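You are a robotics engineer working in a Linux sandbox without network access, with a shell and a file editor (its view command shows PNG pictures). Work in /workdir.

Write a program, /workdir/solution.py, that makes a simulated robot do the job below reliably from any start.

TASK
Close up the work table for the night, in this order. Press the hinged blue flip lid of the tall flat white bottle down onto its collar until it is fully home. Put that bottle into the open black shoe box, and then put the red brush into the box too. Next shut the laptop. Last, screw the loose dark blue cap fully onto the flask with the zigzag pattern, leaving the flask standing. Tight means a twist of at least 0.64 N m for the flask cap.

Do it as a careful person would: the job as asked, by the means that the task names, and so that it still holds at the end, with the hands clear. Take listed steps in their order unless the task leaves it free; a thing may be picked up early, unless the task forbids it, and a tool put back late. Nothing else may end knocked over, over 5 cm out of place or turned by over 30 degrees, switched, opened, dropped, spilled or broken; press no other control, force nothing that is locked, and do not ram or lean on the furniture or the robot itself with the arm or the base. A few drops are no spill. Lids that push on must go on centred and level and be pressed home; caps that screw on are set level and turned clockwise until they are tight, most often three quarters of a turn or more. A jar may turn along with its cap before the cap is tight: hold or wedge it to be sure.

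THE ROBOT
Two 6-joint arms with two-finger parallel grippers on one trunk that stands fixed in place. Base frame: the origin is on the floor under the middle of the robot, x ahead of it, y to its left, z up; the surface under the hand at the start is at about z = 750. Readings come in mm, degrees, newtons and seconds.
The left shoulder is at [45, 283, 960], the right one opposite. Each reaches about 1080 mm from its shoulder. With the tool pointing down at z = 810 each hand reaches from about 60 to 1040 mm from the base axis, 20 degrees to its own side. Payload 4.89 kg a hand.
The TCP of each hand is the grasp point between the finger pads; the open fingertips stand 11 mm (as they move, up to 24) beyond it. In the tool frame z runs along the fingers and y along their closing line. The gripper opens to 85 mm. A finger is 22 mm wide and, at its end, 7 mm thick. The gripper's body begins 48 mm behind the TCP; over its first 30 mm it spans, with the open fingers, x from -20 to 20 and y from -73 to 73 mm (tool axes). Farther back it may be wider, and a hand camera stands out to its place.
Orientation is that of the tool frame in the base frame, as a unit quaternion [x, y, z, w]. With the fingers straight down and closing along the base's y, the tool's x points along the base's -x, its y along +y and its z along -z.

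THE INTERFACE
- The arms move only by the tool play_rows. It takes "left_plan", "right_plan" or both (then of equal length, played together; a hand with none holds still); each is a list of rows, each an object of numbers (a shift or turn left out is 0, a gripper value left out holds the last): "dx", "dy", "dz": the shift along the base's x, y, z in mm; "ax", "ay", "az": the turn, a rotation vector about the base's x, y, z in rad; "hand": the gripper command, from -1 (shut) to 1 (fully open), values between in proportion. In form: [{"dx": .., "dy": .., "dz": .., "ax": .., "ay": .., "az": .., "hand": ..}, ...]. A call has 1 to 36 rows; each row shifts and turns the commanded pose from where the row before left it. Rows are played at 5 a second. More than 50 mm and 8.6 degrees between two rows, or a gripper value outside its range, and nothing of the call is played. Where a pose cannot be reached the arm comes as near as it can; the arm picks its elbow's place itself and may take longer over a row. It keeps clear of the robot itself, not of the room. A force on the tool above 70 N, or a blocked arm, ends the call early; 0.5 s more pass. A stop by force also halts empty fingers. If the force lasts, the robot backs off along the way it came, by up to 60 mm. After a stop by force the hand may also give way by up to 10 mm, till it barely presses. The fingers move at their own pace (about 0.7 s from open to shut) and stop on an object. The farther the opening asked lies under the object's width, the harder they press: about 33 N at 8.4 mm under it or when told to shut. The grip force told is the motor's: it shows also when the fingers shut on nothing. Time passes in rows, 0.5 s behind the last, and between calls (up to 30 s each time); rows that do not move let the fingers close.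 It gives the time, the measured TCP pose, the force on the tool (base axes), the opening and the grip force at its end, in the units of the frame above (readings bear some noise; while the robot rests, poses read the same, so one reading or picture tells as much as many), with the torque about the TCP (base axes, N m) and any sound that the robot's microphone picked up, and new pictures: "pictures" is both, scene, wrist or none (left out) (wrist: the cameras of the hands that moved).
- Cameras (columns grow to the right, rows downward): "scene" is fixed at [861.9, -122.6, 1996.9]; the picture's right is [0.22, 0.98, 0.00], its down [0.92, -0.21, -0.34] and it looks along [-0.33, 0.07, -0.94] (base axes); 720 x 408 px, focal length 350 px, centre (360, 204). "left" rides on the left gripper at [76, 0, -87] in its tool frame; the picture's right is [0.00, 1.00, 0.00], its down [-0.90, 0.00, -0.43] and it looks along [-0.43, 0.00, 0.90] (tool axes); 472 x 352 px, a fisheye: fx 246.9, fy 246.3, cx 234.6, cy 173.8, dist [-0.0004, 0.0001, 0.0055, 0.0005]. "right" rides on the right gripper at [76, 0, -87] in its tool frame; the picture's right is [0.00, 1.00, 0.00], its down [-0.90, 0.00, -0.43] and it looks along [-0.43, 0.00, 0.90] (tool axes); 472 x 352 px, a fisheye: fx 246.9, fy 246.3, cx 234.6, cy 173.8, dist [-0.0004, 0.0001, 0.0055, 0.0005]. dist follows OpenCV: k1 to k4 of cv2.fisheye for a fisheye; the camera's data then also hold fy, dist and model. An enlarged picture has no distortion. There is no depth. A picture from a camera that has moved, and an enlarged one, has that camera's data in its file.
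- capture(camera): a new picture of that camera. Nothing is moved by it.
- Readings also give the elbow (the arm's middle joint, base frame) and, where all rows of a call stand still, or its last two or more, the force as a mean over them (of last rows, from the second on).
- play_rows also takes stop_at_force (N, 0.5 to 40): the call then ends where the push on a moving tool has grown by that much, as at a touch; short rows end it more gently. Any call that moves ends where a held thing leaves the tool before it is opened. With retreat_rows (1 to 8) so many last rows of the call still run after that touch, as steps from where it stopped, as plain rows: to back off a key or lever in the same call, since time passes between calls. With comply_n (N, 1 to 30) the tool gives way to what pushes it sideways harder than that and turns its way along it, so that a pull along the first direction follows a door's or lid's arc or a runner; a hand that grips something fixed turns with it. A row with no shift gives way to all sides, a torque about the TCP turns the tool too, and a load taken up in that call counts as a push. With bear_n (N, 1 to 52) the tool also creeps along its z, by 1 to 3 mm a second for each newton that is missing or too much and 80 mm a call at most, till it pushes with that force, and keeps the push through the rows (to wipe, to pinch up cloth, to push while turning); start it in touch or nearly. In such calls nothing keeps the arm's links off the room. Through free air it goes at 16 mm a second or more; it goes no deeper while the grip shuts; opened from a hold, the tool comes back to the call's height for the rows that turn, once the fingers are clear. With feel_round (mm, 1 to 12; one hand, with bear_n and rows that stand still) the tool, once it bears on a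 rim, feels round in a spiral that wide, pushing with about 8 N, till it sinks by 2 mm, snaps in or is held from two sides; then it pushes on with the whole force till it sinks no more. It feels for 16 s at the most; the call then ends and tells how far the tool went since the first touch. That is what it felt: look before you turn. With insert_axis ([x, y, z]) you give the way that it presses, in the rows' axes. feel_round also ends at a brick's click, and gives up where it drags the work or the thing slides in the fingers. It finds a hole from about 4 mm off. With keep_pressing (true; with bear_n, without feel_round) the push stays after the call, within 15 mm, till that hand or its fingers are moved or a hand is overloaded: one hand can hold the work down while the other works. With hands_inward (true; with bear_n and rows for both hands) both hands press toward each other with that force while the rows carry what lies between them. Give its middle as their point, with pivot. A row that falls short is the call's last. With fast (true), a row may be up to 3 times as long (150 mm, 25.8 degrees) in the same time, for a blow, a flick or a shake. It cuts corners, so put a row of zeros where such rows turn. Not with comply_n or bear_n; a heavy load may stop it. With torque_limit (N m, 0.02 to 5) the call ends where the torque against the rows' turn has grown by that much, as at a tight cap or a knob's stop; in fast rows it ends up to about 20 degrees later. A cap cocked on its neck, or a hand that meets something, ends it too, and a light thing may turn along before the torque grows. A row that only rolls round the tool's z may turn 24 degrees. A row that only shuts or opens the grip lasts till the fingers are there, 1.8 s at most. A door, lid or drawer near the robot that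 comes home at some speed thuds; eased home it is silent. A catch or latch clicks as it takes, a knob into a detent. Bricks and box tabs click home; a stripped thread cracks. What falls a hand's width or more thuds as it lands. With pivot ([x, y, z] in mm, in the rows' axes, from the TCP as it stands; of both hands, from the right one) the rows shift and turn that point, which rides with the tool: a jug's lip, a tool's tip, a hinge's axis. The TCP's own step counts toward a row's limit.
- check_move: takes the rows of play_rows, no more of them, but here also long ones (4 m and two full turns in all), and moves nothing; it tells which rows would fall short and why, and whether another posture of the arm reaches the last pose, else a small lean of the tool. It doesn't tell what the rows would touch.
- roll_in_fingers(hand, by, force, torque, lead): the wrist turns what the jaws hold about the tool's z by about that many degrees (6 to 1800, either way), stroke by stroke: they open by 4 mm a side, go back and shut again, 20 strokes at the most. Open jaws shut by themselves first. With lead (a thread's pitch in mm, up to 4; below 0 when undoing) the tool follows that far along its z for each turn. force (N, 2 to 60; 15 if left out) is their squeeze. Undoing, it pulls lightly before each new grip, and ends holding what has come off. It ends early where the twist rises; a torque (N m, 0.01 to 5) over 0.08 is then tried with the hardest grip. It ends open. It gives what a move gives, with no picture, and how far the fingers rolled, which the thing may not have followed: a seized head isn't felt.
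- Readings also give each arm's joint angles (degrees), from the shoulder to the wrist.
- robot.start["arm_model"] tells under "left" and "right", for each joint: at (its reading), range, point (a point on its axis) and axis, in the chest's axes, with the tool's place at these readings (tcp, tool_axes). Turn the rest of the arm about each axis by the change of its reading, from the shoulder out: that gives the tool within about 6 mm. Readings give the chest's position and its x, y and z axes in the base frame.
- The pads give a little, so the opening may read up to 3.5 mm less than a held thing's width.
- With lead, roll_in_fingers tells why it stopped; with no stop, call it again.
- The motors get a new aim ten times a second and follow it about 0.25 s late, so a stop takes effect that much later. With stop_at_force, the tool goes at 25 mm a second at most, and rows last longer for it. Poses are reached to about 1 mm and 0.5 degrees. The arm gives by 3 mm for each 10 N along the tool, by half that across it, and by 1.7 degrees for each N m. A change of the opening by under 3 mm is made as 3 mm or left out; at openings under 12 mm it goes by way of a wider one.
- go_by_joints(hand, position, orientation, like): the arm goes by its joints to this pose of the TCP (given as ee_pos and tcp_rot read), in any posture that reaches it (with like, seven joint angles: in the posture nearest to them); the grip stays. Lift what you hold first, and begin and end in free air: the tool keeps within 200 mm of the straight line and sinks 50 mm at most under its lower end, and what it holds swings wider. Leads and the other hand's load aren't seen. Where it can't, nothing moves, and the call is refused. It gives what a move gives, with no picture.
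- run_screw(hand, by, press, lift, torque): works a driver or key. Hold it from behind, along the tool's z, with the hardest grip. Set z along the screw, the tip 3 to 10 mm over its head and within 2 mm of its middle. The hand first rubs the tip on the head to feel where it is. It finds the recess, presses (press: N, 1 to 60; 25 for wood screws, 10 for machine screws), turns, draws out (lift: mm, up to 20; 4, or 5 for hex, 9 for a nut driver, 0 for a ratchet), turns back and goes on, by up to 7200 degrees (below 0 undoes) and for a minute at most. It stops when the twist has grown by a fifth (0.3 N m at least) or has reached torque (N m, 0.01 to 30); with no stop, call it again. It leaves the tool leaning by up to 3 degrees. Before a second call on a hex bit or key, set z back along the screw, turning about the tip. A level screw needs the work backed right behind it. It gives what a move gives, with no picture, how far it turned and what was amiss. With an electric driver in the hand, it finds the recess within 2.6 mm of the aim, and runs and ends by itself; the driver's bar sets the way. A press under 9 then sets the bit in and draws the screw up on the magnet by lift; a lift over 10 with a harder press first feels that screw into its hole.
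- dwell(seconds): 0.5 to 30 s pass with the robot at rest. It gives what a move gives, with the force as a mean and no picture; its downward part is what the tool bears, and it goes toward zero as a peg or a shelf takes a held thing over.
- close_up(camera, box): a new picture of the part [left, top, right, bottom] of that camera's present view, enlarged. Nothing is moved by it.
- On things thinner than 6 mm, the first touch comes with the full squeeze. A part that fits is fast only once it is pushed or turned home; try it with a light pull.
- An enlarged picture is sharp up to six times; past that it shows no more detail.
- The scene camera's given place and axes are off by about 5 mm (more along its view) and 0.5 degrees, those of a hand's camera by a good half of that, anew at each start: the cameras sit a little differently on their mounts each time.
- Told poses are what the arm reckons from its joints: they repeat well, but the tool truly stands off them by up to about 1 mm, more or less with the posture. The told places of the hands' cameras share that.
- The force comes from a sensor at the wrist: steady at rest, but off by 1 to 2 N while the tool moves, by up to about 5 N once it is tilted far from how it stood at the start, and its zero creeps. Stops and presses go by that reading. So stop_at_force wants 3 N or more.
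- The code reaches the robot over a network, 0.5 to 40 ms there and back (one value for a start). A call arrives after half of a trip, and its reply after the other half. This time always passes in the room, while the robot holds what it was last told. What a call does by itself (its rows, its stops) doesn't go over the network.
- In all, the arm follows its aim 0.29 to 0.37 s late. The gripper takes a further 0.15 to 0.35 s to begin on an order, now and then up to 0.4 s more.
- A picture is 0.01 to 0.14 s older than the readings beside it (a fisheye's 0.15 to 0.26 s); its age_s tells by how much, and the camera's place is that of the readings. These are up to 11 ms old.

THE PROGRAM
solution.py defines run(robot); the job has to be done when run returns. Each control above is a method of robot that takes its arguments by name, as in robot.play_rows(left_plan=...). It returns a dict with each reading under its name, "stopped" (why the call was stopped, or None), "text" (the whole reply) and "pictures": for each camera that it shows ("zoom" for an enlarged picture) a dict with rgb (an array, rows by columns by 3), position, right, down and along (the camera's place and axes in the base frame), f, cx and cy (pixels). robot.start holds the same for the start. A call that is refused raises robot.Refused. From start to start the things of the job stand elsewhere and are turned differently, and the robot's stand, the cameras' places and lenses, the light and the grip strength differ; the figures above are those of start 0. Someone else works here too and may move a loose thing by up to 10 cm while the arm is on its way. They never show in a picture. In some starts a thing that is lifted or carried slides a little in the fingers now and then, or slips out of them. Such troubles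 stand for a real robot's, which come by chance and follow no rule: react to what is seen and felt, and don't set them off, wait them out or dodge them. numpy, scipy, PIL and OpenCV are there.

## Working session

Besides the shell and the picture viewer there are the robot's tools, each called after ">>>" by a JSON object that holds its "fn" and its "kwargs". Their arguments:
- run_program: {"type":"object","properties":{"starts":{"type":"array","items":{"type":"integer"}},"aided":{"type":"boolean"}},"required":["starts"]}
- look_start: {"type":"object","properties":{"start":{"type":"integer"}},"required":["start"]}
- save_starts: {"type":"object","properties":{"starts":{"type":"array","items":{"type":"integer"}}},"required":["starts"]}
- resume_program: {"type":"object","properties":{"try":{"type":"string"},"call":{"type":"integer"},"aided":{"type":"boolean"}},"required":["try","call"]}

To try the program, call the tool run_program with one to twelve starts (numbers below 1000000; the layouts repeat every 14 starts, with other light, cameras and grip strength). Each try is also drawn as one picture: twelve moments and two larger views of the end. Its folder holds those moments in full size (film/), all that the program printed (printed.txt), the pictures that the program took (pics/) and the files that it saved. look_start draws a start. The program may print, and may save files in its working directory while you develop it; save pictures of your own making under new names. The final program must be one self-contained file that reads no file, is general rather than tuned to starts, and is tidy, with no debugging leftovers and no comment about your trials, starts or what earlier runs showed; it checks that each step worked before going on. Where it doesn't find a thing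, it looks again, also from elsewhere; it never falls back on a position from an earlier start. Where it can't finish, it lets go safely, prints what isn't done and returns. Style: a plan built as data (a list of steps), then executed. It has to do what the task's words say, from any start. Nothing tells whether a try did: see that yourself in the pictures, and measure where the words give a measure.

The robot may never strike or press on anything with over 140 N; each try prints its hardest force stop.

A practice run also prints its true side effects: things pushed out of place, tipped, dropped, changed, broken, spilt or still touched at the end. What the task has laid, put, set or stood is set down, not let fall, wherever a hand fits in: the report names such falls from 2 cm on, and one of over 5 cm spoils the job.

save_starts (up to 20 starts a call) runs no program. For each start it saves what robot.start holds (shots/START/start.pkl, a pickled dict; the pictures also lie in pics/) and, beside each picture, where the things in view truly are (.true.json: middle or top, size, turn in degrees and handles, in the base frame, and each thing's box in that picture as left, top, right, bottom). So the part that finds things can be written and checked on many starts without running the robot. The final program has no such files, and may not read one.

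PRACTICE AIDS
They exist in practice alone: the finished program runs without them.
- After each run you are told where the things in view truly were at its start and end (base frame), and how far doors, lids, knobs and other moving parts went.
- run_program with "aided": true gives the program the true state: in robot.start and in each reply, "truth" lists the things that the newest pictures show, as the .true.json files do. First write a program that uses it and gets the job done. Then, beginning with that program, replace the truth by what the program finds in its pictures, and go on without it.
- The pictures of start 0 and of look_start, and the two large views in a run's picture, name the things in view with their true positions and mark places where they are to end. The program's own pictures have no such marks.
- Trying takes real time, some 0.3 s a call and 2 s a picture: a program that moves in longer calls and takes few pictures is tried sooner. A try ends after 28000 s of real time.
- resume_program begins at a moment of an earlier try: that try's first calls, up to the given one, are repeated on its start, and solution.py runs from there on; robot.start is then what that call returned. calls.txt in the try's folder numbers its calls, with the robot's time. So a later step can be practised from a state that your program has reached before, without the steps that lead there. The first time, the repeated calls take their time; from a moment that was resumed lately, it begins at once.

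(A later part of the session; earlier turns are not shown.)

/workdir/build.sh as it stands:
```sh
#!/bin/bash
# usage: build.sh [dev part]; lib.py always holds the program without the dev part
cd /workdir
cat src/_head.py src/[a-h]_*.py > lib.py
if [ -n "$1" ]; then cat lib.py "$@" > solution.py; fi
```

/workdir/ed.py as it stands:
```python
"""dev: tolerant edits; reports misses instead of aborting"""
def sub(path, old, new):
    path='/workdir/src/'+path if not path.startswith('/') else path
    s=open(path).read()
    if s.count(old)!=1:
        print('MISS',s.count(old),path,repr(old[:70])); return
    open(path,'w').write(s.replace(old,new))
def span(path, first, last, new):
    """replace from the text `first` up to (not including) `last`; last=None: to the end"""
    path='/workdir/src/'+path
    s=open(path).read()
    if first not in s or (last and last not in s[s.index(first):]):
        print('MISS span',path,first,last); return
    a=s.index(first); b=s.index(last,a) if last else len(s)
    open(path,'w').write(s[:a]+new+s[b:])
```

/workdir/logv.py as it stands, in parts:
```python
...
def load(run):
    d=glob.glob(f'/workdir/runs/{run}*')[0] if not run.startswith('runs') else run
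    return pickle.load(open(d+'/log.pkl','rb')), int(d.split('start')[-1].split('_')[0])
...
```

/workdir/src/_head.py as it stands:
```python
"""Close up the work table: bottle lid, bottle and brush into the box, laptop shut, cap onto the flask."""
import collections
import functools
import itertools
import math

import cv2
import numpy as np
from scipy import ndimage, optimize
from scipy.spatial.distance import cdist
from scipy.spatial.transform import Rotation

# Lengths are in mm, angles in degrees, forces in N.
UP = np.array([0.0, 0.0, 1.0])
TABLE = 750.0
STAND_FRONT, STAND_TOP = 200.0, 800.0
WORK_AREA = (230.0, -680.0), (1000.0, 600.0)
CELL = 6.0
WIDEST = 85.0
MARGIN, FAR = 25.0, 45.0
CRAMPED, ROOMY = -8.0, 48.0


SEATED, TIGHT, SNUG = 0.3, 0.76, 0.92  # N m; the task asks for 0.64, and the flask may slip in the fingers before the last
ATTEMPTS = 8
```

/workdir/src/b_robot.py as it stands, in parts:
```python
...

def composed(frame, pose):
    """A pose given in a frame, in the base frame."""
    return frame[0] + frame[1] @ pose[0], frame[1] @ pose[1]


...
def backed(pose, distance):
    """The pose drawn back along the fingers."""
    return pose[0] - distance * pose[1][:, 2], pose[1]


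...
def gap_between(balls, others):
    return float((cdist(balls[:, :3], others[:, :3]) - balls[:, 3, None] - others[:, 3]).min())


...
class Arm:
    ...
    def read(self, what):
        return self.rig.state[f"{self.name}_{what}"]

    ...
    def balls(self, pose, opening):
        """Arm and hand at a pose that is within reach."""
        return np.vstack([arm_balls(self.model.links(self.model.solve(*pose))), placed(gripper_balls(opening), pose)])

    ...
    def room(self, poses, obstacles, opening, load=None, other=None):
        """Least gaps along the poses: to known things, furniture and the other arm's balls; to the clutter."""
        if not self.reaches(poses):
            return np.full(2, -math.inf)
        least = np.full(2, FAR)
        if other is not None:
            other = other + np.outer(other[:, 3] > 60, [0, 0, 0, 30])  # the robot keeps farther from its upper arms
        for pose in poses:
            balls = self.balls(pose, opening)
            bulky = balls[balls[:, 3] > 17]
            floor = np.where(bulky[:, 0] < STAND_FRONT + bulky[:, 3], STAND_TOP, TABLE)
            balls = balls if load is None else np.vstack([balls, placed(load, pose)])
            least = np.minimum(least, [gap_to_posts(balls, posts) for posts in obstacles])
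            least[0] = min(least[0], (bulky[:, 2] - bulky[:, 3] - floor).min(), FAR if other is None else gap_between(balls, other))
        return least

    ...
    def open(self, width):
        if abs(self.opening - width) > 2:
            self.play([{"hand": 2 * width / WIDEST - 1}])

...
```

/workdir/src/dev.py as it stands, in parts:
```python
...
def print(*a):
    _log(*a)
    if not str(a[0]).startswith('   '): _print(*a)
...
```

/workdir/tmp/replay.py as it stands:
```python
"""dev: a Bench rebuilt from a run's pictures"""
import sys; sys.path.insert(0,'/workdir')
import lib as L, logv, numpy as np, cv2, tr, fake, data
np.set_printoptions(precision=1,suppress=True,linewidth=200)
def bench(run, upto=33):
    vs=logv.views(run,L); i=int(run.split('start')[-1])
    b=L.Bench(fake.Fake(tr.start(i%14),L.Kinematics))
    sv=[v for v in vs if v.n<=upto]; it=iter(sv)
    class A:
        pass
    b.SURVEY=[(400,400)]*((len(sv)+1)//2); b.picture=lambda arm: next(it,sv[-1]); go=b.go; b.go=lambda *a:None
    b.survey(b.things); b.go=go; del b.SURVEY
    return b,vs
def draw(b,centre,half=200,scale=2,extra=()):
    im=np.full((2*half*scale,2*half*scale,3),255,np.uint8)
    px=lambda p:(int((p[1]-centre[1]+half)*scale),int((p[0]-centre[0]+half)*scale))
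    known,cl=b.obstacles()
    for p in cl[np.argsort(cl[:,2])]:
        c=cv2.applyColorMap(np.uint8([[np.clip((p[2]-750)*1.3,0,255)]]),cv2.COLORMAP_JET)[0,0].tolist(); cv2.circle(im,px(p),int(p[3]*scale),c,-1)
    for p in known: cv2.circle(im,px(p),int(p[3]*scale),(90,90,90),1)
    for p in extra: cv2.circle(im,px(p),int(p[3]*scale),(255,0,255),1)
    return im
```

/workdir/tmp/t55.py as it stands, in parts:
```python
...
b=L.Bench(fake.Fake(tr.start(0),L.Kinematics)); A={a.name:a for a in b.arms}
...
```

```bash
cd /workdir && python3 - <<'E'
from ed import *
sub('a_geometry.py','''def composed(frame, pose):''','''def gap_to_itself(balls, pose):
    """The room that an arm's balls (links, then hand) leave to the robot's own rules against folding up."""
    upper_arm, forearm, wrist, hand = np.split(balls, [8, 21, 29])
    flange = cdist([backed(pose, 160)[0]], np.linspace(forearm[3, :3], forearm[-1, :3], 30)).min()
    return min(3 * (flange - 126), gap_between(hand, forearm), gap_between(np.vstack([wrist, hand]), upper_arm) - 30)


def composed(frame, pose):''')
sub('b_robot.py','''            bulky = balls[balls[:, 3] > 17]
''','''            least[0] = min(least[0], gap_to_itself(balls, pose))
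            bulky = balls[balls[:, 3] > 17]
''')
sub('b_robot.py','[0, 0, 0, 30])','[0, 0, 0, 36])')
sub('b_robot.py',"to known things, furniture and the other arm's balls","to known things, furniture, the arm itself and the other arm's balls")
E
./build.sh; cat > tmp/t57.py <<'E'
exec(open('tmp/t55.py').read().split('def gaps')[0])
g=lambda a,p:L.gap_to_itself(a.balls(p,85),p)
G,B=[],[]
for name,poses,text in out:
    a=A[name]
    if 'every row' in text: G+=[g(a,p) for p in poses]; continue
    k=int(re.search(r'\(row (\d+)',text).group(1))
    if 'other arm' not in text: B.append(g(a,poses[k-1]))
print(np.sort(B)[::-1][:5],np.percentile(G,[1,3,10,50]))
# poses really used in earlier runs
import glob
for run in sorted(glob.glob('runs/021_start*')):
    log,_=logv.load(run); m=[]
    for n,name,args,pics,st,T,ex in log:
        b.rig.state.update(st); m.append(min((round(g(a,a.pose)),n,a.name[0]) for a in b.arms))
    print(run,sorted(m)[:3])
E
python3 tmp/t57.py
```

```text
MISS 0 /workdir/src/a_geometry.py 'def composed(frame, pose):'Traceback (most recent call last):
  File "/workdir/tmp/t57.py", line 6, in <module>
    if 'every row' in text: G+=[g(a,p) for p in poses]; continue
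                                ~^^^^^
  File "/workdir/tmp/t57.py", line 2, in <lambda>
    g=lambda a,p:L.gap_to_itself(a.balls(p,85),p)
                 ^^^^^^^^^^^^^^^
AttributeError: module 'lib' has no attribute 'gap_to_itself'
```

```bash
cd /workdir; ls; ls src tmp | head -150; wc -l src/*.py; cat build.sh
```

```text
__pycache__
build.sh
data.py
ed.py
fake.py
lib.py
logv.py
pics
res.sh
runs
shots
solution.py
src
start0
tmp
tools_mont.py
tr.py
src:
_head.py
a_geometry.py
b_robot.py
c_view.py
d1.py
d_things.py
dev.py
e1.py
e2.py
e3.py
e4.py
e5.py
e6.py
e7.py
e_bench.py
f_steps.py
g_cap.py
h_plan.py
x_core.py

tmp:
a
a.txt
b
b.txt
c
d
data.pkl
dv.sh
geo.py
m.png
m0.png
m1.png
m2.png
replay.py
resume.py
slips.py
t1.py
t10.py
t11.py
t12.py
t13.py
t14.py
t15.py
t2.py
t20.py
t21.py
t22.py
t23.py
t24.py
t25.py
t26.py
t27.py
t28.py
t30.py
t31.py
t32.py
t33.py
t34.py
t35.py
t36.py
t37.py
t38.py
t39.py
t40.py
t41.py
t42.py
t43.py
t44.py
t45.py
t46.py
t47.py
t48.py
t49.py
t5.py
t50.py
t51.py
t52.py
t53.py
t54.py
t55.py
t56.py
t57.py
t6.py
t7.py
t8.py
t9.py
x1.py
x1_fall.py
x2.py
    25 src/_head.py
   114 src/a_geometry.py
   267 src/b_robot.py
   226 src/c_view.py
    47 src/d1.py
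   404 src/d_things.py
    74 src/dev.py
    35 src/e1.py
    36 src/e2.py
    23 src/e3.py
    55 src/e4.py
    30 src/e5.py
    15 src/e6.py
    15 src/e7.py
   208 src/e_bench.py
   351 src/f_steps.py
   189 src/g_cap.py
    65 src/h_plan.py
    43 src/x_core.py
  2222 total
#!/bin/bash
# usage: build.sh [dev part]; lib.py always holds the program without the dev part
cd /workdir
cat src/_head.py src/[a-h]_*.py > lib.py
if [ -n "$1" ]; then cat lib.py "$@" > solution.py; fi
```

```bash
cd /workdir; cat src/_head.py src/a_geometry.py src/b_robot.py
```

```text
"""Close up the work table: bottle lid, bottle and brush into the box, laptop shut, cap onto the flask."""
import collections
import functools
import itertools
import math

import cv2
import numpy as np
from scipy import ndimage, optimize
from scipy.spatial.distance import cdist
from scipy.spatial.transform import Rotation

# Lengths are in mm, angles in degrees, forces in N.
UP = np.array([0.0, 0.0, 1.0])
TABLE = 750.0
STAND_FRONT, STAND_TOP = 200.0, 800.0
WORK_AREA = (230.0, -680.0), (1000.0, 600.0)
CELL = 6.0
WIDEST = 85.0
MARGIN, FAR = 25.0, 45.0
CRAMPED, ROOMY = -8.0, 48.0


SEATED, TIGHT, SNUG = 0.3, 0.76, 0.92  # N m; the task asks for 0.64, and the flask may slip in the fingers before the last
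ATTEMPTS = 8
# --------------------------------------------------------------------------- geometry

def unit(v):
    v = np.asarray(v, float)
    return v / max(np.linalg.norm(v), 1e-9)


def wrap(degrees, period=360.0):
    return (degrees + period / 2) % period - period / 2


def heading(degrees):
    return np.array([math.cos(math.radians(degrees)), math.sin(math.radians(degrees)), 0.0])


def azimuth(v):
    return math.degrees(math.atan2(v[1], v[0]))


def at(point, z):
    """The point over or under `point` at the height z."""
    return np.array([point[0], point[1], z], float)


def apart(a, b):
    """Distance between two points as seen from above."""
    return math.hypot(a[0] - b[0], a[1] - b[1])


def cross(a, b):
    return np.array([a[1] * b[2] - a[2] * b[1], a[2] * b[0] - a[0] * b[2], a[0] * b[1] - a[1] * b[0]])


def turn(axis, degrees):
    """Matrix of a turn about an axis."""
    return cv2.Rodrigues(unit(axis) * math.radians(degrees))[0]


def angle_about(axis, a, b):
    """The turn about a unit axis that takes the direction a to b."""
    return math.degrees(math.atan2(axis @ cross(a, b), a @ b - (axis @ a) * (axis @ b)))


def pointing(yaw, lean=0.0):
    """Tool axes with the fingers down and the camera opposite `yaw`; they then swing by `lean` toward `yaw`."""
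    return turn(UP, yaw) @ turn([0, 1, 0], -lean) @ np.diag([-1.0, 1.0, -1.0])


def between(start, end, step=40.0, angle=8.0):
    """Poses on the straight way from one pose to another, without the first."""
    shift = end[0] - start[0]
    spin = Rotation.from_matrix(end[1] @ start[1].T).as_rotvec()
    count = int(max(1, math.ceil(np.linalg.norm(shift) / step), math.ceil(math.degrees(np.linalg.norm(spin)) / angle)))
    return [(start[0] + shift * k / count, cv2.Rodrigues(spin * k / count)[0] @ start[1]) for k in range(1, count + 1)]


class Kinematics:
    """One arm: three parallel pitch joints between a base joint and a two-joint wrist."""

    def __init__(self, model, chest):
        real = [i for i, (low, high) in enumerate(model["range"]) if high > low]
        self.real = real
        self.rest = np.array(model["at"])[real]
        self.limits = np.array(model["range"])[real]
        self.point = np.array(model["point"])[real] + chest
        self.axis = np.array([unit(a) for a in np.array(model["axis"])[real]])
        self.tcp = np.array(model["tcp"]) + chest
        self.tool = Rotation.from_matrix(np.array(model["tool_axes"]).T).as_matrix()
        self.wrist = self.point[4] + self.axis[4] * ((self.point[5] - self.point[4]) @ self.axis[4])
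        self.base = self.point[0]

    def links(self, joints):
        """Shoulder, elbow and the three wrist points at these joint angles."""
        rot, shift, places = np.eye(3), np.zeros(3), []
        for point, axis, change in zip(self.point[:5], self.axis, joints - self.rest):
            places.append(rot @ point + shift)
            rot = rot @ turn(axis, change)
            shift = places[-1] - rot @ point
        return np.array(places[1:] + [rot @ self.wrist + shift])

    def solve(self, position, rot, flipped=False):
        """Joint angles (elbow up) for a pose, or None; `flipped` picks the wrist's other posture."""
        point, axis, pitch_axis = self.point, self.axis, self.axis[1]
        whole = rot @ self.tool.T
        reach = position + whole @ (self.wrist - self.tcp) - self.base
        aside = pitch_axis @ (self.wrist - self.base) / max(math.hypot(*reach[:2]), 1e-6)
        if abs(aside) > 0.9:
            return None
        swing = angle_about(axis[0], pitch_axis, heading(azimuth(reach) + 90 - math.degrees(math.asin(aside))))
        swung = turn(axis[0], swing)
        roll_axis = swung.T @ whole @ axis[5]
        side = np.sign(axis[4] @ cross(pitch_axis, axis[5])) * (-1 if flipped else 1)
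        pitch = angle_about(pitch_axis, axis[4], side * unit(cross(pitch_axis, roll_axis)))
        pitched = turn(pitch_axis, pitch)
        bend = angle_about(axis[4], axis[5], pitched.T @ roll_axis)
        left_over = (swung @ pitched @ turn(axis[4], bend)).T @ whole
        roll = angle_about(axis[5], self.tool[:, 0], left_over @ self.tool[:, 0])
        goal = self.base + swung.T @ reach - pitched @ (self.wrist - point[3]) - point[1]
        upper, fore, goal = (v - pitch_axis * (v @ pitch_axis) for v in (point[2] - point[1], point[3] - point[2], goal))
        cosine = (goal @ goal - upper @ upper - fore @ fore) / (2 * np.linalg.norm(upper) * np.linalg.norm(fore))
        if abs(cosine) > 1:
            return None
        elbow = math.degrees(math.acos(cosine)) - angle_about(pitch_axis, upper, fore)
        shoulder = angle_about(pitch_axis, upper + turn(pitch_axis, elbow) @ fore, goal)
        tilt = (pitch - shoulder - elbow) * np.sign(axis[3] @ pitch_axis)
        middle = self.limits.mean(axis=1)
        return middle + wrap(self.rest + [swing, shoulder, elbow, tilt, bend, roll] - middle)

    def slack(self, joints):
        """Degrees left to the nearest joint end, stretched elbow or straight wrist."""
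        if joints is None:
            return -180.0
        ends = np.minimum(joints - self.limits[:, 0], self.limits[:, 1] - joints)
        return min(ends.min(), ends[2] - 5, joints[2] - 15, abs(joints[4]) - 12)


# --------------------------------------------------------------------------- room for the arms

def fingertip(opening):
    """How far the fingertips stand beyond the TCP."""
    return float(np.interp(opening, [0, 38, 66, 85], [23.4, 22.0, 17.0, 10.5]))


@functools.lru_cache(maxsize=64)
def gripper_balls(opening):
    """The hand as balls (x, y, z, radius) in its tool frame."""
    pad, tip = opening / 2, fingertip(opening)
    half = [(x, pad + 5, tip - z, 7) for x in (-5, 5) for z in (7, 18, 30)]
    half += [(0, pad + 10, tip - 45, 16), (0, pad + 22, tip - 51, 14), (0, pad / 2 + 10, -52, 19),
             (0, pad / 2 + 40, -62, 14), (0, pad / 4 + 50, -84, 14), (0, 22, -80, 24), (-41, 7, -100, 16),
             (-41, 7, -115, 16), (84, 3, -104, 18)]
    middle = [(0, 0, -70, 22), (6, 0, -63, 15), (0, 0, -125, 39), (0, 0, -150, 39), (0, 0, -175, 39), (0, 0, -205, 42), (55, 0, -119, 10)]
    return np.array(half + [(x, -y, z, r) for x, y, z, r in half] + middle, float)


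def arm_balls(links):
    """The arm's links as balls in the base frame."""
    shoulder, elbow, first, second, third = links
    across = unit(second - first)
    pieces = [(shoulder, elbow + 135 * across, 62, 8), (elbow + 135 * across, elbow, 62, 3), (elbow, first, 46, 10),
              (first - 15 * across, second, 46, 4), (second - 15 * unit(third - second), third + 15 * unit(third - second), 46, 4)]
    return np.vstack([np.column_stack([np.linspace(a, b, count), np.full(count, radius)]) for a, b, radius, count in pieces])


def composed(frame, pose):
    """A pose given in a frame, in the base frame."""
    return frame[0] + frame[1] @ pose[0], frame[1] @ pose[1]


def inverse(pose):
    return -pose[1].T @ pose[0], pose[1].T


def raised(pose, height):
    return pose[0] + height * UP, pose[1]


def backed(pose, distance):
    """The pose drawn back along the fingers."""
    return pose[0] - distance * pose[1][:, 2], pose[1]


def alike(pose, other):
    return np.linalg.norm(pose[0] - other[0]) < 22 and np.trace(pose[1].T @ other[1]) > 2.95


def placed(balls, pose):
    """Balls given in a frame, in the base frame."""
    return np.column_stack([balls[:, :3] @ pose[1].T + pose[0], balls[:, 3]])


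def gap_to_posts(balls, posts):
    """Least gap between balls and upright posts (x, y, top, radius)."""
    balls = balls[balls[:, 2] - balls[:, 3] < posts[:, 2].max(initial=0) + FAR]
    if len(balls):
        low, high = (balls[:, :3] - balls[:, 3:]).min(axis=0) - FAR, (balls[:, :2] + balls[:, 3:]).max(axis=0) + FAR
        posts = posts[(posts[:, :3] + posts[:, 3:] > low).all(axis=1) & (posts[:, :2] - posts[:, 3:] < high).all(axis=1)]
    if not len(balls) or not len(posts):
        return FAR
    beside = np.maximum(cdist(balls[:, :2], posts[:, :2]) - posts[:, 3], 0)
    above = np.maximum(balls[:, 2, None] - posts[:, 2], 0)
    return min(FAR, float((np.hypot(beside, above) - balls[:, 3, None]).min()))


def gap_between(balls, others):
    return float((cdist(balls[:, :3], others[:, :3]) - balls[:, 3, None] - others[:, 3]).min())


class Failed(Exception):
    """An attempt at a step did not work."""


class Arm:
    """One arm: its readings, what it could do, and its moves."""

    def __init__(self, rig, name):
        self.rig, self.name = rig, name
        self.model = Kinematics(rig.state["arm_model"][name], np.array(rig.state["chest position"]))
        self.outward = math.copysign(1, self.model.base[1])
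        self.camera = self.pose[1].T @ (rig.state["pictures"][name]["position"] - self.pose[0])
        self.camera_shift = np.zeros(3)  # measured error of the camera's told place, in tool axes
        self.parking = at(self.model.base + 370 * heading(48 * self.outward), TABLE + 440), pointing(20 * self.outward)
        self.parked = self.balls(self.parking, WIDEST)
        self.held, self.grasp, self.load = None, None, np.zeros((0, 4))
        self.shunned = []  # poses that the hand was kept from

    def read(self, what):
        return self.rig.state[f"{self.name}_{what}"]

    @property
    def other(self):
        return next(arm for arm in self.rig.arms if arm is not self)

    @property
    def pose(self):
        return np.array(self.read("ee_pos")), Rotation.from_quat(self.read("tcp_rot")).as_matrix()

    @property
    def opening(self):
        return self.read("grip_width")

    def holds(self, thing, grasp=None):
        """Note what is in the fingers; with a grasp it is carried along."""
        self.held, self.grasp, self.load = thing, grasp, np.zeros((0, 4))
        if grasp is not None:
            self.load = placed(np.vstack([thing.balls(), thing.balls() - [0, 0, thing.slide / 2, 0]]), inverse(grasp))

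    def bearing(self, point):
        return azimuth(point - self.model.base)

    def balls(self, pose, opening):
        """Arm and hand at a pose that is within reach."""
        return np.vstack([arm_balls(self.model.links(self.model.solve(*pose))), placed(gripper_balls(opening), pose)])

    def body(self):
        joints = np.array(self.read("joint angles"))[self.model.real]
        hand = np.vstack([gripper_balls(self.opening), self.load])
        return np.vstack([arm_balls(self.model.links(joints)), placed(hand, self.pose)])

    def resting(self):
        """The arm's balls while the other arm works."""
        return self.parked if self.held is None else self.body()

    def reaches(self, poses, slack=4.0):
        """Whether the joints can follow these neighbouring poses with some degrees to spare."""
        last = None
        for pose in poses:
            joints = self.model.solve(*pose)
            if self.model.slack(joints) < slack or (last is not None and np.abs(joints - last).max() > 60):
                return False
            last = joints
        return True

    def room(self, poses, obstacles, opening, load=None, other=None):
        """Least gaps along the poses: to known things, furniture, the arm itself and the other arm's balls; to the clutter."""
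        if not self.reaches(poses):
            return np.full(2, -math.inf)
        least = np.full(2, FAR)
        if other is not None:
            other = other + np.outer(other[:, 3] > 60, [0, 0, 0, 36])  # the robot keeps farther from its upper arms
        for pose in poses:
            balls = self.balls(pose, opening)
            least[0] = min(least[0], gap_to_itself(balls, pose))
            bulky = balls[balls[:, 3] > 17]
            floor = np.where(bulky[:, 0] < STAND_FRONT + bulky[:, 3], STAND_TOP, TABLE)
            balls = balls if load is None else np.vstack([balls, placed(load, pose)])
            least = np.minimum(least, [gap_to_posts(balls, posts) for posts in obstacles])
            least[0] = min(least[0], (bulky[:, 2] - bulky[:, 3] - floor).min(), FAR if other is None else gap_between(balls, other))
        return least

    def route(self, start, goal, height, tuck):
        """Poses up to a height, round the arm's base (nearer to it by `tuck`) and down to the goal, turning the way the wrist allows."""
        def polar(pose):
            yaw = azimuth(pose[1][:, 1]) - 90
            lean = math.degrees(math.atan2(pose[1][:, 2] @ heading(yaw), -pose[1][2, 2]))
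            roll = self.model.solve(at(pose[0], TABLE + 200), pointing(yaw))
            bearing = self.bearing(pose[0])
            turned = wrap(yaw - bearing) if roll is None else self.outward * roll[5] + wrap(yaw - bearing - self.outward * roll[5])
            return np.array([apart(pose[0], self.model.base), bearing, max(pose[0][2], height), turned, lean])

        def pose_of(radius, bearing, z, turned, lean):
            return at(self.model.base + radius * heading(bearing), z), pointing(bearing + turned, lean)

        rows = np.linspace(polar(start), polar(goal), 13)
        rows[:, 0] -= tuck * np.sin(np.linspace(0, math.pi, len(rows)))
        corners = [start, *(pose_of(*row) for row in rows), goal]
        return thinned([pose for a, b in zip(corners, corners[1:]) for pose in between(a, b, 10, 2)], start)

    def find_route(self, goal, obstacles):
        """The lowest route that keeps the margin, or as much of it as its two ends do; None if there is none."""
        start, other = self.pose, self.other.body()
        first, last = (self.room([pose], obstacles, self.opening, self.load, other) for pose in (start, goal))
        if last[0] < 0:
            return None
        needed = np.minimum(MARGIN, (np.minimum(first, last) if first[0] > -math.inf else last) - 3)
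        for tuck, height in itertools.product((0, 120, 200, -120), np.arange(min(start[0][2], goal[0][2]), TABLE + 560, 25)):
            poses = self.route(start, goal, height, tuck)
            if (self.room(poses, obstacles, self.opening, self.load, other) >= needed).all():
                return poses
        return None

    def rows(self, poses, step, angle=8.0):
        rows, last = [], self.pose
        for corner in poses:
            for pose in between(last, corner, step, angle):
                spin = Rotation.from_matrix(pose[1] @ last[1].T).as_rotvec()
                rows.append(dict(zip(("dx", "dy", "dz", "ax", "ay", "az"), map(float, [*(pose[0] - last[0]), *spin]))))
                last = pose
        return rows

    def play(self, rows, **options):
        """Play rows in as many calls as they need; True if all were played."""
        for first in range(0, len(rows), 36):
            if self.rig.call("play_rows", **{f"{self.name}_plan": rows[first:first + 36]}, **options)["stopped"]:
                return False
        return True

    def follow(self, poses, step=45.0, **options):
        """Go through the poses on straight lines; True if nothing kept the hand from the last."""
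        return self.play(self.rows(poses, step), **options) and np.linalg.norm(self.pose[0] - poses[-1][0]) < 8

    def touch(self, pose, step, force):
        """Feel toward a pose; True if the hand met something. A load that slides stops it too, but not twice at one spot."""
        last = None
        for _ in range(4):
            if self.follow([pose], step, stop_at_force=force):
                return False
            if "force" not in (self.rig.state["stopped"] or "") or (last is not None and np.linalg.norm(self.pose[0] - last) < 3):
                break
            last = self.pose[0]
        return True

    def shift(self, by, step=45.0, **options):
        position, rot = self.pose
        return self.follow([(position + by, rot)], step, **options)

    def settle(self, pose, tolerance=0.6):
        """Take out what a move or a load has left between the hand and a pose."""
        for _ in range(3):
            if np.linalg.norm(self.pose[0] - pose[0]) < tolerance:
                return
            self.follow([pose])

    def open(self, width):
        if abs(self.opening - width) > 2:
            self.play([{"hand": 2 * width / WIDEST - 1}])

    def squeeze(self):
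        """Shut the jaws; returns their opening."""
        self.play([{"hand": -1.0}])
        return self.opening

    def twist(self):
        """The torque about the upright at rest."""
        self.play([{"dx": 0.0}] * 3)
        return self.read("moment")[2]


def thinned(poses, start):
    """As few of a path's close poses as keep its rows short enough and its corners."""
    kept, last = [], start
    for pose, ahead in zip(poses, poses[1:]):
        came, goes = pose[0] - last[0], ahead[0] - pose[0]
        corner = np.linalg.norm(came) > 3 and np.linalg.norm(goes) > 1 and unit(came) @ unit(goes) < 0.8
        if corner or len(between(last, ahead, 44, 8)) > 1:
            kept.append(pose)
            last = pose
    return kept + poses[-1:]


class Rig:
    """The robot, with its newest readings."""

    def __init__(self, robot):
        self.robot, self.state = robot, dict(robot.start)
        self.arms = [Arm(self, "left"), Arm(self, "right")]

    def call(self, name, **arguments):
        reply = getattr(self.robot, name)(**arguments)
        self.state.update(reply)
        return reply
```

```bash
cd /workdir; cat src/c_view.py src/e_bench.py
```

```text
# --------------------------------------------------------------------------- pictures

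def ramp(value, low, high):
    return np.clip((value - low) / (high - low), 0, 1)


def ring(centre, radius, first=(1, 0, 0), second=(0, 1, 0), count=24):
    """Points of a circle in the plane of two directions."""
    angle = np.linspace(0, 2 * math.pi, count, endpoint=False)[:, None]
    return centre + radius * (np.cos(angle) * first + np.sin(angle) * second)


def grid(low, high, cell, z):
    """Points of a level grid, by rows of x and columns of y."""
    x, y = np.meshgrid(np.arange(low[0], high[0], cell), np.arange(low[1], high[1], cell), indexing="ij")
    return np.dstack([x, y, np.full_like(x, z)]).astype(float)


def depth_within(cells):
    """How far each cell of the work area lies inside a region of it."""
    return ndimage.distance_transform_edt(np.pad(cells, 1))[1:-1, 1:-1] * CELL


def looked_up(values, points):
    """A map of the work area at the places of points."""
    return ndimage.map_coordinates(values, np.moveaxis((points[..., :2] - WORK_AREA[0]) / CELL, -1, 0), order=0)


class View:
    """One picture with its camera. Colours are scaled so that the table is white."""

    def __init__(self, picture, shift, robot_balls):
        self.origin = np.array(picture["position"]) + shift
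        self.axes = np.array([unit(picture[name]) for name in ("right", "down", "along")])
        self.focal = np.array([picture["f"], picture.get("fy", picture["f"])])
        self.centre = np.array([picture["cx"], picture["cy"]]) - 0.5
        self.fisheye = picture["dist"] if picture.get("model") == "fisheye" else None
        rgb = cv2.GaussianBlur(picture["rgb"].astype(np.float32), (0, 0), 0.7)
        self.seen = self.unhidden(rgb.shape[:2], robot_balls)
        self.rgb = rgb / self.white(rgb)
        self.grey = self.rgb.mean(axis=2)
        self.glare = (rgb.min(axis=2) > 215) & (rgb.max(axis=2) > 248)
        self.rgb[self.glare] = self.grey[self.glare, None]
        self.shares = {}

    def project(self, points):
        local = (points - self.origin) @ self.axes.T
        aside = np.maximum(np.hypot(local[..., 0], local[..., 1]), 1e-6)
        angle = np.minimum(np.arctan2(aside, local[..., 2]), 1.5)
        if self.fisheye is None:
            radius = np.tan(angle)
        else:
            radius = angle * np.polyval([*self.fisheye[::-1], 1.0], angle * angle)
        return local[..., :2] * (radius / aside)[..., None] * self.focal + self.centre

    def sample(self, image, points):
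        """An image of this view at the places of points in the room; zero outside."""
        pixels = self.project(points).astype(np.float32)
        values = cv2.remap(image, pixels.reshape(-1, pixels.shape[-2], 2), None, cv2.INTER_LINEAR)
        return values.reshape(pixels.shape[:-1] + image.shape[2:])

    def steepness(self, points):
        """The sine of the angle at which the view looks down on points."""
        rays = self.origin - points
        return np.maximum(rays[..., 2], 0) / np.linalg.norm(rays, axis=-1)

    def unhidden(self, size, balls):
        """Where the picture shows neither the robot nor the rim of the lens."""
        seen = np.ones(size, np.uint8)
        if self.fisheye is not None:
            rows, columns = np.indices(size)
            seen[np.hypot(columns - self.centre[0], rows - self.centre[1]) > 1.04 * self.focal[0]] = 0
        for *middle, radius in balls:
            toward, distance = unit(middle - self.origin), np.linalg.norm(middle - self.origin)
            if distance > 1.5 * radius and toward @ self.axes[2] > 0.3:
                first = unit(cross(toward, self.axes[1]))
                outline = self.project(ring(middle, 1.1 * radius + 1, first, cross(toward, first), 12))
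                cv2.fillConvexPoly(seen, cv2.convexHull(outline.round().astype(np.int32)), 0)
        return seen.astype(np.float32)

    def white(self, rgb):
        """The usual colour of the bright, plain parts of the picture."""
        colours = rgb[self.seen > 0][::7]
        plain = colours[np.ptp(colours, axis=1) < 0.22 * colours.max(axis=1)]
        plain = plain if len(plain) > 200 else colours
        level = plain.mean(axis=1)
        low, high = np.percentile(level, [65, 90])
        return np.maximum(np.median(plain[(level >= low) & (level <= high)], axis=0), 20)

    def share(self, colour):
        """How much each pixel looks like a colour, from 0 to 1."""
        if colour not in self.shares:
            self.shares[colour] = colour(self).astype(np.float32)
        return self.shares[colour]


def blue(view):
    r, g, b = np.moveaxis(view.rgb, 2, 0)
    return np.maximum(ramp(b - r, 0.13, 0.27), ramp((b - r) / (b + 0.1), 0.3, 0.5)) * ramp(g - r, -0.01, 0.03)


def navy(view):
    r, g, b = np.moveaxis(view.rgb, 2, 0)
    return ramp((b - np.maximum(r, g)) / (b + 0.1), 0.07, 0.15) * ramp(np.abs(g - r), 0.09, 0.05) * ramp(view.grey, 0.85, 0.65)


def red(view):
    r, g, b = np.moveaxis(view.rgb, 2, 0)
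    return ramp((r - g) / (r + 0.1), 0.15, 0.35) * ramp(g - b, 0.06, 0.02)


def pink(view):
    r, g, b = np.moveaxis(view.rgb, 2, 0)
    return ramp((r - g) / (r + 0.1), 0.07, 0.15) * ramp(np.abs(g - b), 0.09, 0.05)


def brown(view):
    r, g, b = np.moveaxis(view.rgb, 2, 0)
    return ramp((r - b) / (r + 0.08), 0.14, 0.24) * ramp((g - b) / (g + 0.08), 0.06, 0.12)


def dark(view):
    return ramp(view.grey, 0.62, 0.38) * ramp(np.ptp(view.rgb, axis=2), 0.14, 0.08)


def black(view):
    return ramp(view.grey, 0.42, 0.2) * ramp(np.ptp(view.rgb, axis=2), 0.12, 0.06)


def inky(view):
    return np.maximum(navy(view), ramp(view.grey, 0.62, 0.38))


def not_black(view):
    return ramp(view.grey, 0.16, 0.3)


def pale(view):
    return ramp(view.grey, 0.3, 0.55) * ramp(np.ptp(view.rgb, axis=2) / (view.grey + 0.1), 0.35, 0.2)


def milky(view):
    """The bottle's white and its print, both a shade bluer than the table."""
    _, g, b = np.moveaxis(view.rgb, 2, 0)
    return np.maximum(ramp((b - g) / (view.grey + 0.1), 0.01, 0.03) * not_black(view), view.glare)


def bare(view):
    """Wide, even stretches of the table's own colour; glare counts for little."""
    level = np.log(view.grey + 0.1)
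    detail = np.abs(cv2.GaussianBlur(level, (0, 0), 1.0) - cv2.GaussianBlur(level, (0, 0), 2.5))
    r, g, b = np.moveaxis(cv2.GaussianBlur(view.rgb, (0, 0), 1.5) / (view.grey[..., None] + 0.1), 2, 0)
    plain = (detail < 0.016) & (b - g < 0.018) & (np.maximum(r, g) - b < 0.07) & (view.grey > 0.5) & (view.seen > 0)
    plain = cv2.morphologyEx(plain.astype(np.uint8), cv2.MORPH_OPEN, cv2.getStructuringElement(cv2.MORPH_ELLIPSE, (11, 11)))
    _, labels, sizes, _ = cv2.connectedComponentsWithStats(plain)
    wide = plain * (sizes[:, cv2.CC_STAT_AREA] > 500)[labels]
    return cv2.dilate(wide, np.ones((3, 3), np.uint8)) * np.where(view.glare, 0.3, 1.0)


def edges(view, points):
    """The edges that a view shows on a level grid, as complex numbers whose angle is twice their direction."""
    slope = np.gradient(view.sample(np.log(view.grey + 0.1), points))
    slope = slope[0] + 1j * slope[1]
    return slope ** 2 / (np.abs(slope) ** 2 + 0.04 ** 2)


def heights(views):
    """Two height maps of the work area: up to where no two views see bare table through it, and where they also agree in colour."""
    outline = np.full(grid(*WORK_AREA, CELL, TABLE).shape[:2], TABLE)
    tops = outline.copy()
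    for z in np.arange(TABLE + 15, TABLE + 190, 12):
        points = grid(*WORK_AREA, CELL, z)
        filled = (sum(view.sample(view.share(bare), points) for view in views) < 1.5) & (outline > z - 46)
        outline[filled] = z
        points = points[filled]
        if len(points):
            colours = np.array([view.sample(view.rgb, points) for view in views])
            trust = np.array([view.sample(view.seen, points) * view.steepness(points) ** 2 for view in views])
            alike = np.abs(colours[:, None] - colours).max(axis=3) < 0.16
            filled[filled] = (alike * trust).sum(axis=1).max(axis=0) > 0.75 * trust.sum(axis=0)
            tops[ndimage.binary_opening(filled, np.ones((2, 2)))] = z
    return outline, tops


class Window:
    """The part of a view round a point, straightened, for comparing with a model's outline."""

    def __init__(self, view, centre, radius, size=180):
        self.view, self.size = view, size
        along = unit(centre - view.origin)
        right = unit(cross(view.axes[1], along))
        self.axes = np.array([right, cross(along, right), along])
        self.scale = np.linalg.norm(centre - view.origin) * (size - 1) / (2 * radius)
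        span = np.linspace(-radius, radius, size)
        self.points = centre + span[None, :, None] * self.axes[0] + span[:, None, None] * self.axes[1]
        self.seen = view.sample(view.seen, self.points)
        self.votes = {}

    def match(self, pieces, colours):
        """Per colour of some convex pieces (points, colour; later ones in front): votes, visible and whole area."""
        labels = np.zeros((self.size, self.size), np.uint8)
        for points, colour in pieces:
            local = (points - self.view.origin) @ self.axes.T
            pixels = local[:, :2] / np.maximum(local[:, 2:], 10) * self.scale + (self.size - 1) / 2
            cv2.fillConvexPoly(labels, cv2.convexHull((16 * pixels).round().astype(np.int32)), colours.index(colour) + 1, 8, 4)
        totals = []
        for label, colour in enumerate(colours, 1):
            if colour not in self.votes:
                vote = self.view.sample(2 * self.view.share(colour) - 1, self.points) * self.seen
                self.votes[colour] = cv2.merge([vote, self.seen, np.ones_like(vote)])
            mask = cv2.compare(labels, label, cv2.CMP_EQ)
            totals.append(np.array(cv2.mean(self.votes[colour], mask)[:3]) * cv2.countNonZero(mask))
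        return np.array(totals)


def climb(score, start, steps):
    """Parameters near `start` with the highest score."""
    best = np.array(start, float)
    for scale in (1.0, 0.4):
        simplex = np.vstack([np.zeros(len(steps)), np.eye(len(steps)) * scale]) - scale / 3
        found = optimize.minimize(lambda u, origin=best: -score(origin + u * steps), simplex[0], method="Nelder-Mead",
                                  options={"initial_simplex": simplex, "xatol": 0.03, "fatol": math.inf, "maxfev": 160})
        best = best + found.x * steps
    return best


# --------------------------------------------------------------------------- looking and moving about

class Rack:
    """The drying rack by the table's right edge: a leaning pink leg, and a towel that overhangs the table."""

    LEAN = np.array([-0.02, 0.05, 1.0])

    def __init__(self):
        self.foot = np.array([490, -630, TABLE])  # until it is seen, as near as it can stand to the arm

    def find(self, views):
        feet = grid((380, -850), (700, -560), 6, TABLE)
        legs = [feet + height * self.LEAN for height in range(0, 400, 50)]
        votes = sum(view.sample(view.share(pink) * view.seen, points) for view in views for points in legs)
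        if votes.max() > 6:
            self.foot = feet[votes > 0.85 * votes.max()].mean(axis=0)

    def posts(self):
        top = self.foot + 900 * UP
        return np.vstack([[*(top + [-10, 25, 0]), 35], row_of_posts(top + [230, 105, 0], top + [650, 105, 0], 45)])


class Bowl:
    """The wash bowl next to the brush, whose shiny sides do not show in a height map; it is found by its round rim."""

    RIM, RADIUS = TABLE + 96, 112

    def __init__(self):
        self.middle = None

    def find(self, views, cell=3):
        points = grid(*WORK_AREA, cell, self.RIM)
        trust = [view.sample(view.seen, points) * view.steepness(points) ** 4 for view in views]
        seen = sum(weight * edges(view, points) for weight, view in zip(trust, views)) / (sum(trust) + 0.05)
        reach = self.RADIUS // cell + 3
        offsets = grid((-reach, -reach), (reach + 1, reach + 1), 1, 0) @ [cell, cell * 1j, 0]
        rim = np.exp(-((np.abs(offsets) - self.RADIUS) / 2) ** 2 + 2j * np.angle(offsets))
        votes = (cv2.filter2D(seen.real, -1, rim.real) + cv2.filter2D(seen.imag, -1, rim.imag)) / np.abs(rim).sum()
        if votes.max() > 0.4:
            self.middle = points.reshape(-1, 3)[votes.argmax()]

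    def posts(self):
        return np.zeros((0, 4)) if self.middle is None else np.array([[*self.middle, self.RADIUS + 1]])


class Bench:
    """What is known of the table, with the looks that keep it up to date and the moves that rely on it."""

    SURVEY = [(400, 400), (400, 130), (640, 130), (770, 130), (610, 350)]  # places of the left hand, mirrored for the right

    def __init__(self, robot):
        self.rig = Rig(robot)
        self.arms = self.rig.arms
        self.things = [Box(), Bottle(), Brush(), Laptop(), Flask(), Cap()]
        self.box, self.bottle, self.brush, self.laptop, self.flask, self.cap = self.things
        self.fallen = FallenBottle(self.bottle)
        unknown = grid((400, WORK_AREA[0][1]), WORK_AREA[1], 80, TABLE + 260).reshape(-1, 3)
        self.clutter = np.column_stack([unknown, np.full(len(unknown), 60)])
        self.rack, self.bowl = Rack(), Bowl()
        self.overview, self.accounted = [], None  # the last survey's views, and the known things' posts at that time
        self.inland, self.spare = None, None  # how far each cell of the work area lies from the table's edge, and from the clutter

    def obstacles(self, *without):
        """Posts of the known things that stand on and by the table, and posts of the clutter."""
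        skipped = [*without, *(arm.held for arm in self.arms if arm.grasp is not None)]
        known = [thing.posts() for thing in (*self.things, self.fallen) if thing.place is not None and thing not in skipped]
        return np.vstack([self.rack.posts(), self.bowl.posts(), *known]), self.clutter

    def on_table_or_box(self, points):
        return (looked_up(self.inland, points) > 20) | (self.box.place is not None and self.box.beyond(points) < 0)

    def go(self, arm, goal, step=40.0):
        """Take a hand to a pose through free air; the other arm steps aside unless it holds something."""
        if arm.other.held is None:
            self.park(arm.other)
        self.travel(arm, goal, step)

    def travel(self, arm, goal, step=40.0):
        poses = arm.find_route(goal, self.obstacles())
        if poses is None:
            raise Failed(f"the {arm.name} arm has no free way")
        if not arm.follow(poses, step):
            raise Failed(f"the {arm.name} arm was stopped on its way")

    def park(self, arm):
        if np.linalg.norm(arm.pose[0] - arm.parking[0]) > 20:
            self.travel(arm, arm.parking)

    def picture(self, arm):
        self.rig.call("dwell", seconds=0.5)
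        picture = self.rig.call("capture", camera=arm.name)["pictures"][arm.name]
        return View(picture, arm.pose[1] @ arm.camera_shift, np.vstack([each.body() for each in self.arms]))

    def close_up(self, arm, view, point, radius):
        """An enlarged, unmasked picture of what lies round a point of the hand's present view."""
        half = view.focal[0] * radius / np.linalg.norm(point - view.origin)
        middle = np.clip(view.project(point), half, np.array(view.seen.shape[::-1]) - half)
        box = [int(edge) for edge in (*(middle - half), *(middle + half))]
        picture = self.rig.call("close_up", camera=arm.name, box=box)["pictures"]["zoom"]
        return View(picture, arm.pose[1] @ arm.camera_shift, [])

    def survey(self, things, shift=0):
        """Look over the whole table with both hands; find the things and map the clutter. Returns those not seen."""
        views = []
        for arm in sorted(self.arms, key=lambda arm: np.linalg.norm(arm.pose[0] - arm.parking[0]), reverse=True):
            if arm.held is None:
                for x, y in self.SURVEY:
                    pose = np.array([x - shift, (y - shift) * arm.outward, TABLE + 410]), pointing(-shift / 2 * arm.outward)
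                    if arm.room([pose], self.obstacles(), WIDEST, other=arm.other.resting()).min() > MARGIN:
                        self.go(arm, pose)
                        arm.open(WIDEST)
                        views.append(self.picture(arm))
        outline, tops = heights(views)
        table = np.zeros(tops.shape, np.uint8)
        cv2.fillConvexPoly(table, cv2.convexHull(cv2.findNonZero(ndimage.binary_opening(outline == TABLE, iterations=6).astype(np.uint8))), 1)
        self.inland = depth_within(table)
        self.rack.find(views)
        self.bowl.find(views)
        missing = [thing for thing in things if not thing.find(views, self.on_table_or_box)]
        self.overview, self.accounted = views, self.obstacles()[0]
        self.clutter = self.clutter_of(outline, tops)
        points = grid(*WORK_AREA, CELL, TABLE)
        covered = sum(view.sample(view.share(bare), points) for view in views) < 1.5
        covered[covered] = (cdist(points[covered][:, :2], self.accounted[:, :2]) > self.accounted[:, 3] + 20).all(axis=1)
        self.spare = depth_within(table & ~ndimage.binary_opening(covered, np.ones((2, 2))))
        return missing

    def clutter_of(self, outline, tops):
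        """Posts for whatever two height maps show on the table besides the known things."""
        tops = ndimage.maximum_filter(np.where(tops > TABLE + 90, outline, tops), 2)
        cells = (tops > TABLE + 30) & (self.inland > 25) & (np.indices(tops.shape) % 2 == 0).all(axis=0)
        posts = np.column_stack([grid(*WORK_AREA, CELL, TABLE)[cells][:, :2], tops[cells], np.where(tops[cells] > TABLE + 140, 14, 7)])
        known = np.vstack([self.accounted, self.obstacles()[0]])
        reach = known[:, 3] + np.where(known[:, 2] > TABLE + 60, 30, 14)
        posts = posts[(cdist(posts[:, :2], known[:, :2]) > reach).all(axis=1)]
        return posts if self.box.place is None else posts[self.box.beyond(posts) > 50]

    def refine_clutter(self, thing, views):
        """Map the clutter round a thing anew, with close views added."""
        self.bowl.find(self.overview + views)
        old, new = self.clutter, self.clutter_of(*heights(self.overview + views))
        far, near = (cdist(posts[:, :2], [thing.place[:2]])[:, 0] for posts in (old, new))
        self.clutter = np.vstack([old[far > 130], new[near <= 130]])

    def viewpoints(self, arm, thing):
        """Up to three poses, turned well apart, from which a hand's camera sees the thing freely."""
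        middle, poses = thing.middle(thing.place), []
        obstacles, screens = self.obstacles(), self.obstacles(thing)[0]
        other = arm.other.resting()
        for side in thing.vantages(arm.bearing(middle)):
            for yaw, lean, farther in side:
                rot = pointing(yaw, lean)
                eye = middle - (thing.distance + farther) * rot @ unit([-0.25, 0, 1])
                sight = np.column_stack([np.linspace(eye, middle + 30 * unit(eye - middle), 16), np.full(16, 12)])
                pose = eye - rot @ arm.camera, rot
                free = arm.reaches([pose], 14) and arm.room([pose], obstacles, WIDEST, other=other).min() >= MARGIN
                if free and gap_to_posts(sight, screens) > 0:
                    poses.append(pose)
                    break
        poses = [poses[k] for k in sorted({0, len(poses) // 2, len(poses) - 1})] if poses else []
        return poses[::-1] if poses and np.trace(poses[-1][1].T @ arm.pose[1]) > np.trace(poses[0][1].T @ arm.pose[1]) else poses

    def look_at(self, thing, arm=None):
        """Find the thing anew from close by; if it is not there, look over the table for it."""
        for attempt in range(5):
            idle = [each for each in self.arms if each.held is None]
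            eyes = arm or min(idle, key=lambda each: apart(each.model.base, thing.place))
            views, was = [], thing.position
            for pose in self.viewpoints(eyes, thing):
                self.go(eyes, pose)
                eyes.open(WIDEST)
                views.append(self.picture(eyes))
            found = bool(views) and thing.find(views)
            if found and apart(was, thing.place) < 40 and any(thing.still_there(view) for view in views[-1:]):
                return views
            if not found and attempt:
                self.survey([thing], 25 * (attempt - 1))
        thing.lost = True
        raise Failed(f"the {thing.name} cannot be seen clearly")

    def confirm(self, arm, thing, tolerance=11.0):
        """Make sure, just before a touch, that the thing is where it was seen."""
        view = self.picture(arm)
        if thing.shown_by(view) and not thing.still_there(view, tolerance):
            thing.find([view])
            raise Failed(f"the {thing.name} is no longer where it was")

    def rating(self, arm, poses, opening, *without, load=None, other=None):
        """How much room a hand has in these poses; minus infinity if it would touch something."""
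        obstacles = self.obstacles(*without)[0], self.clutter[self.clutter[:, 2] > TABLE + 75]
        known, clutter = arm.room(poses, obstacles, opening, load, arm.other.resting() if other is None else other)
        if known < 3 or clutter < 0:
            return -math.inf
        slack = min(arm.model.slack(arm.model.solve(*pose)) for pose in poses)
        stretch = max(apart(poses[0][0], arm.model.base) - 650, 0)
        tried = sum(any(alike(pose, shunned) for pose in poses) for shunned in arm.shunned)
        free = min(2 * known, MARGIN) + min(3 * clutter - 2 * MARGIN, MARGIN) + 0.1 * min(known, clutter)
        return free + 0.2 * min(slack, 30) - 0.04 * stretch - 60 * tried


def best(choices, what):
    """The choice with the highest rating, of (rating, ...) tuples."""
    choice = max(choices, key=lambda each: each[0], default=(-math.inf,))
    if choice[0] == -math.inf:
        raise Failed(f"there is no room to {what}")
    return choice[1:]
```

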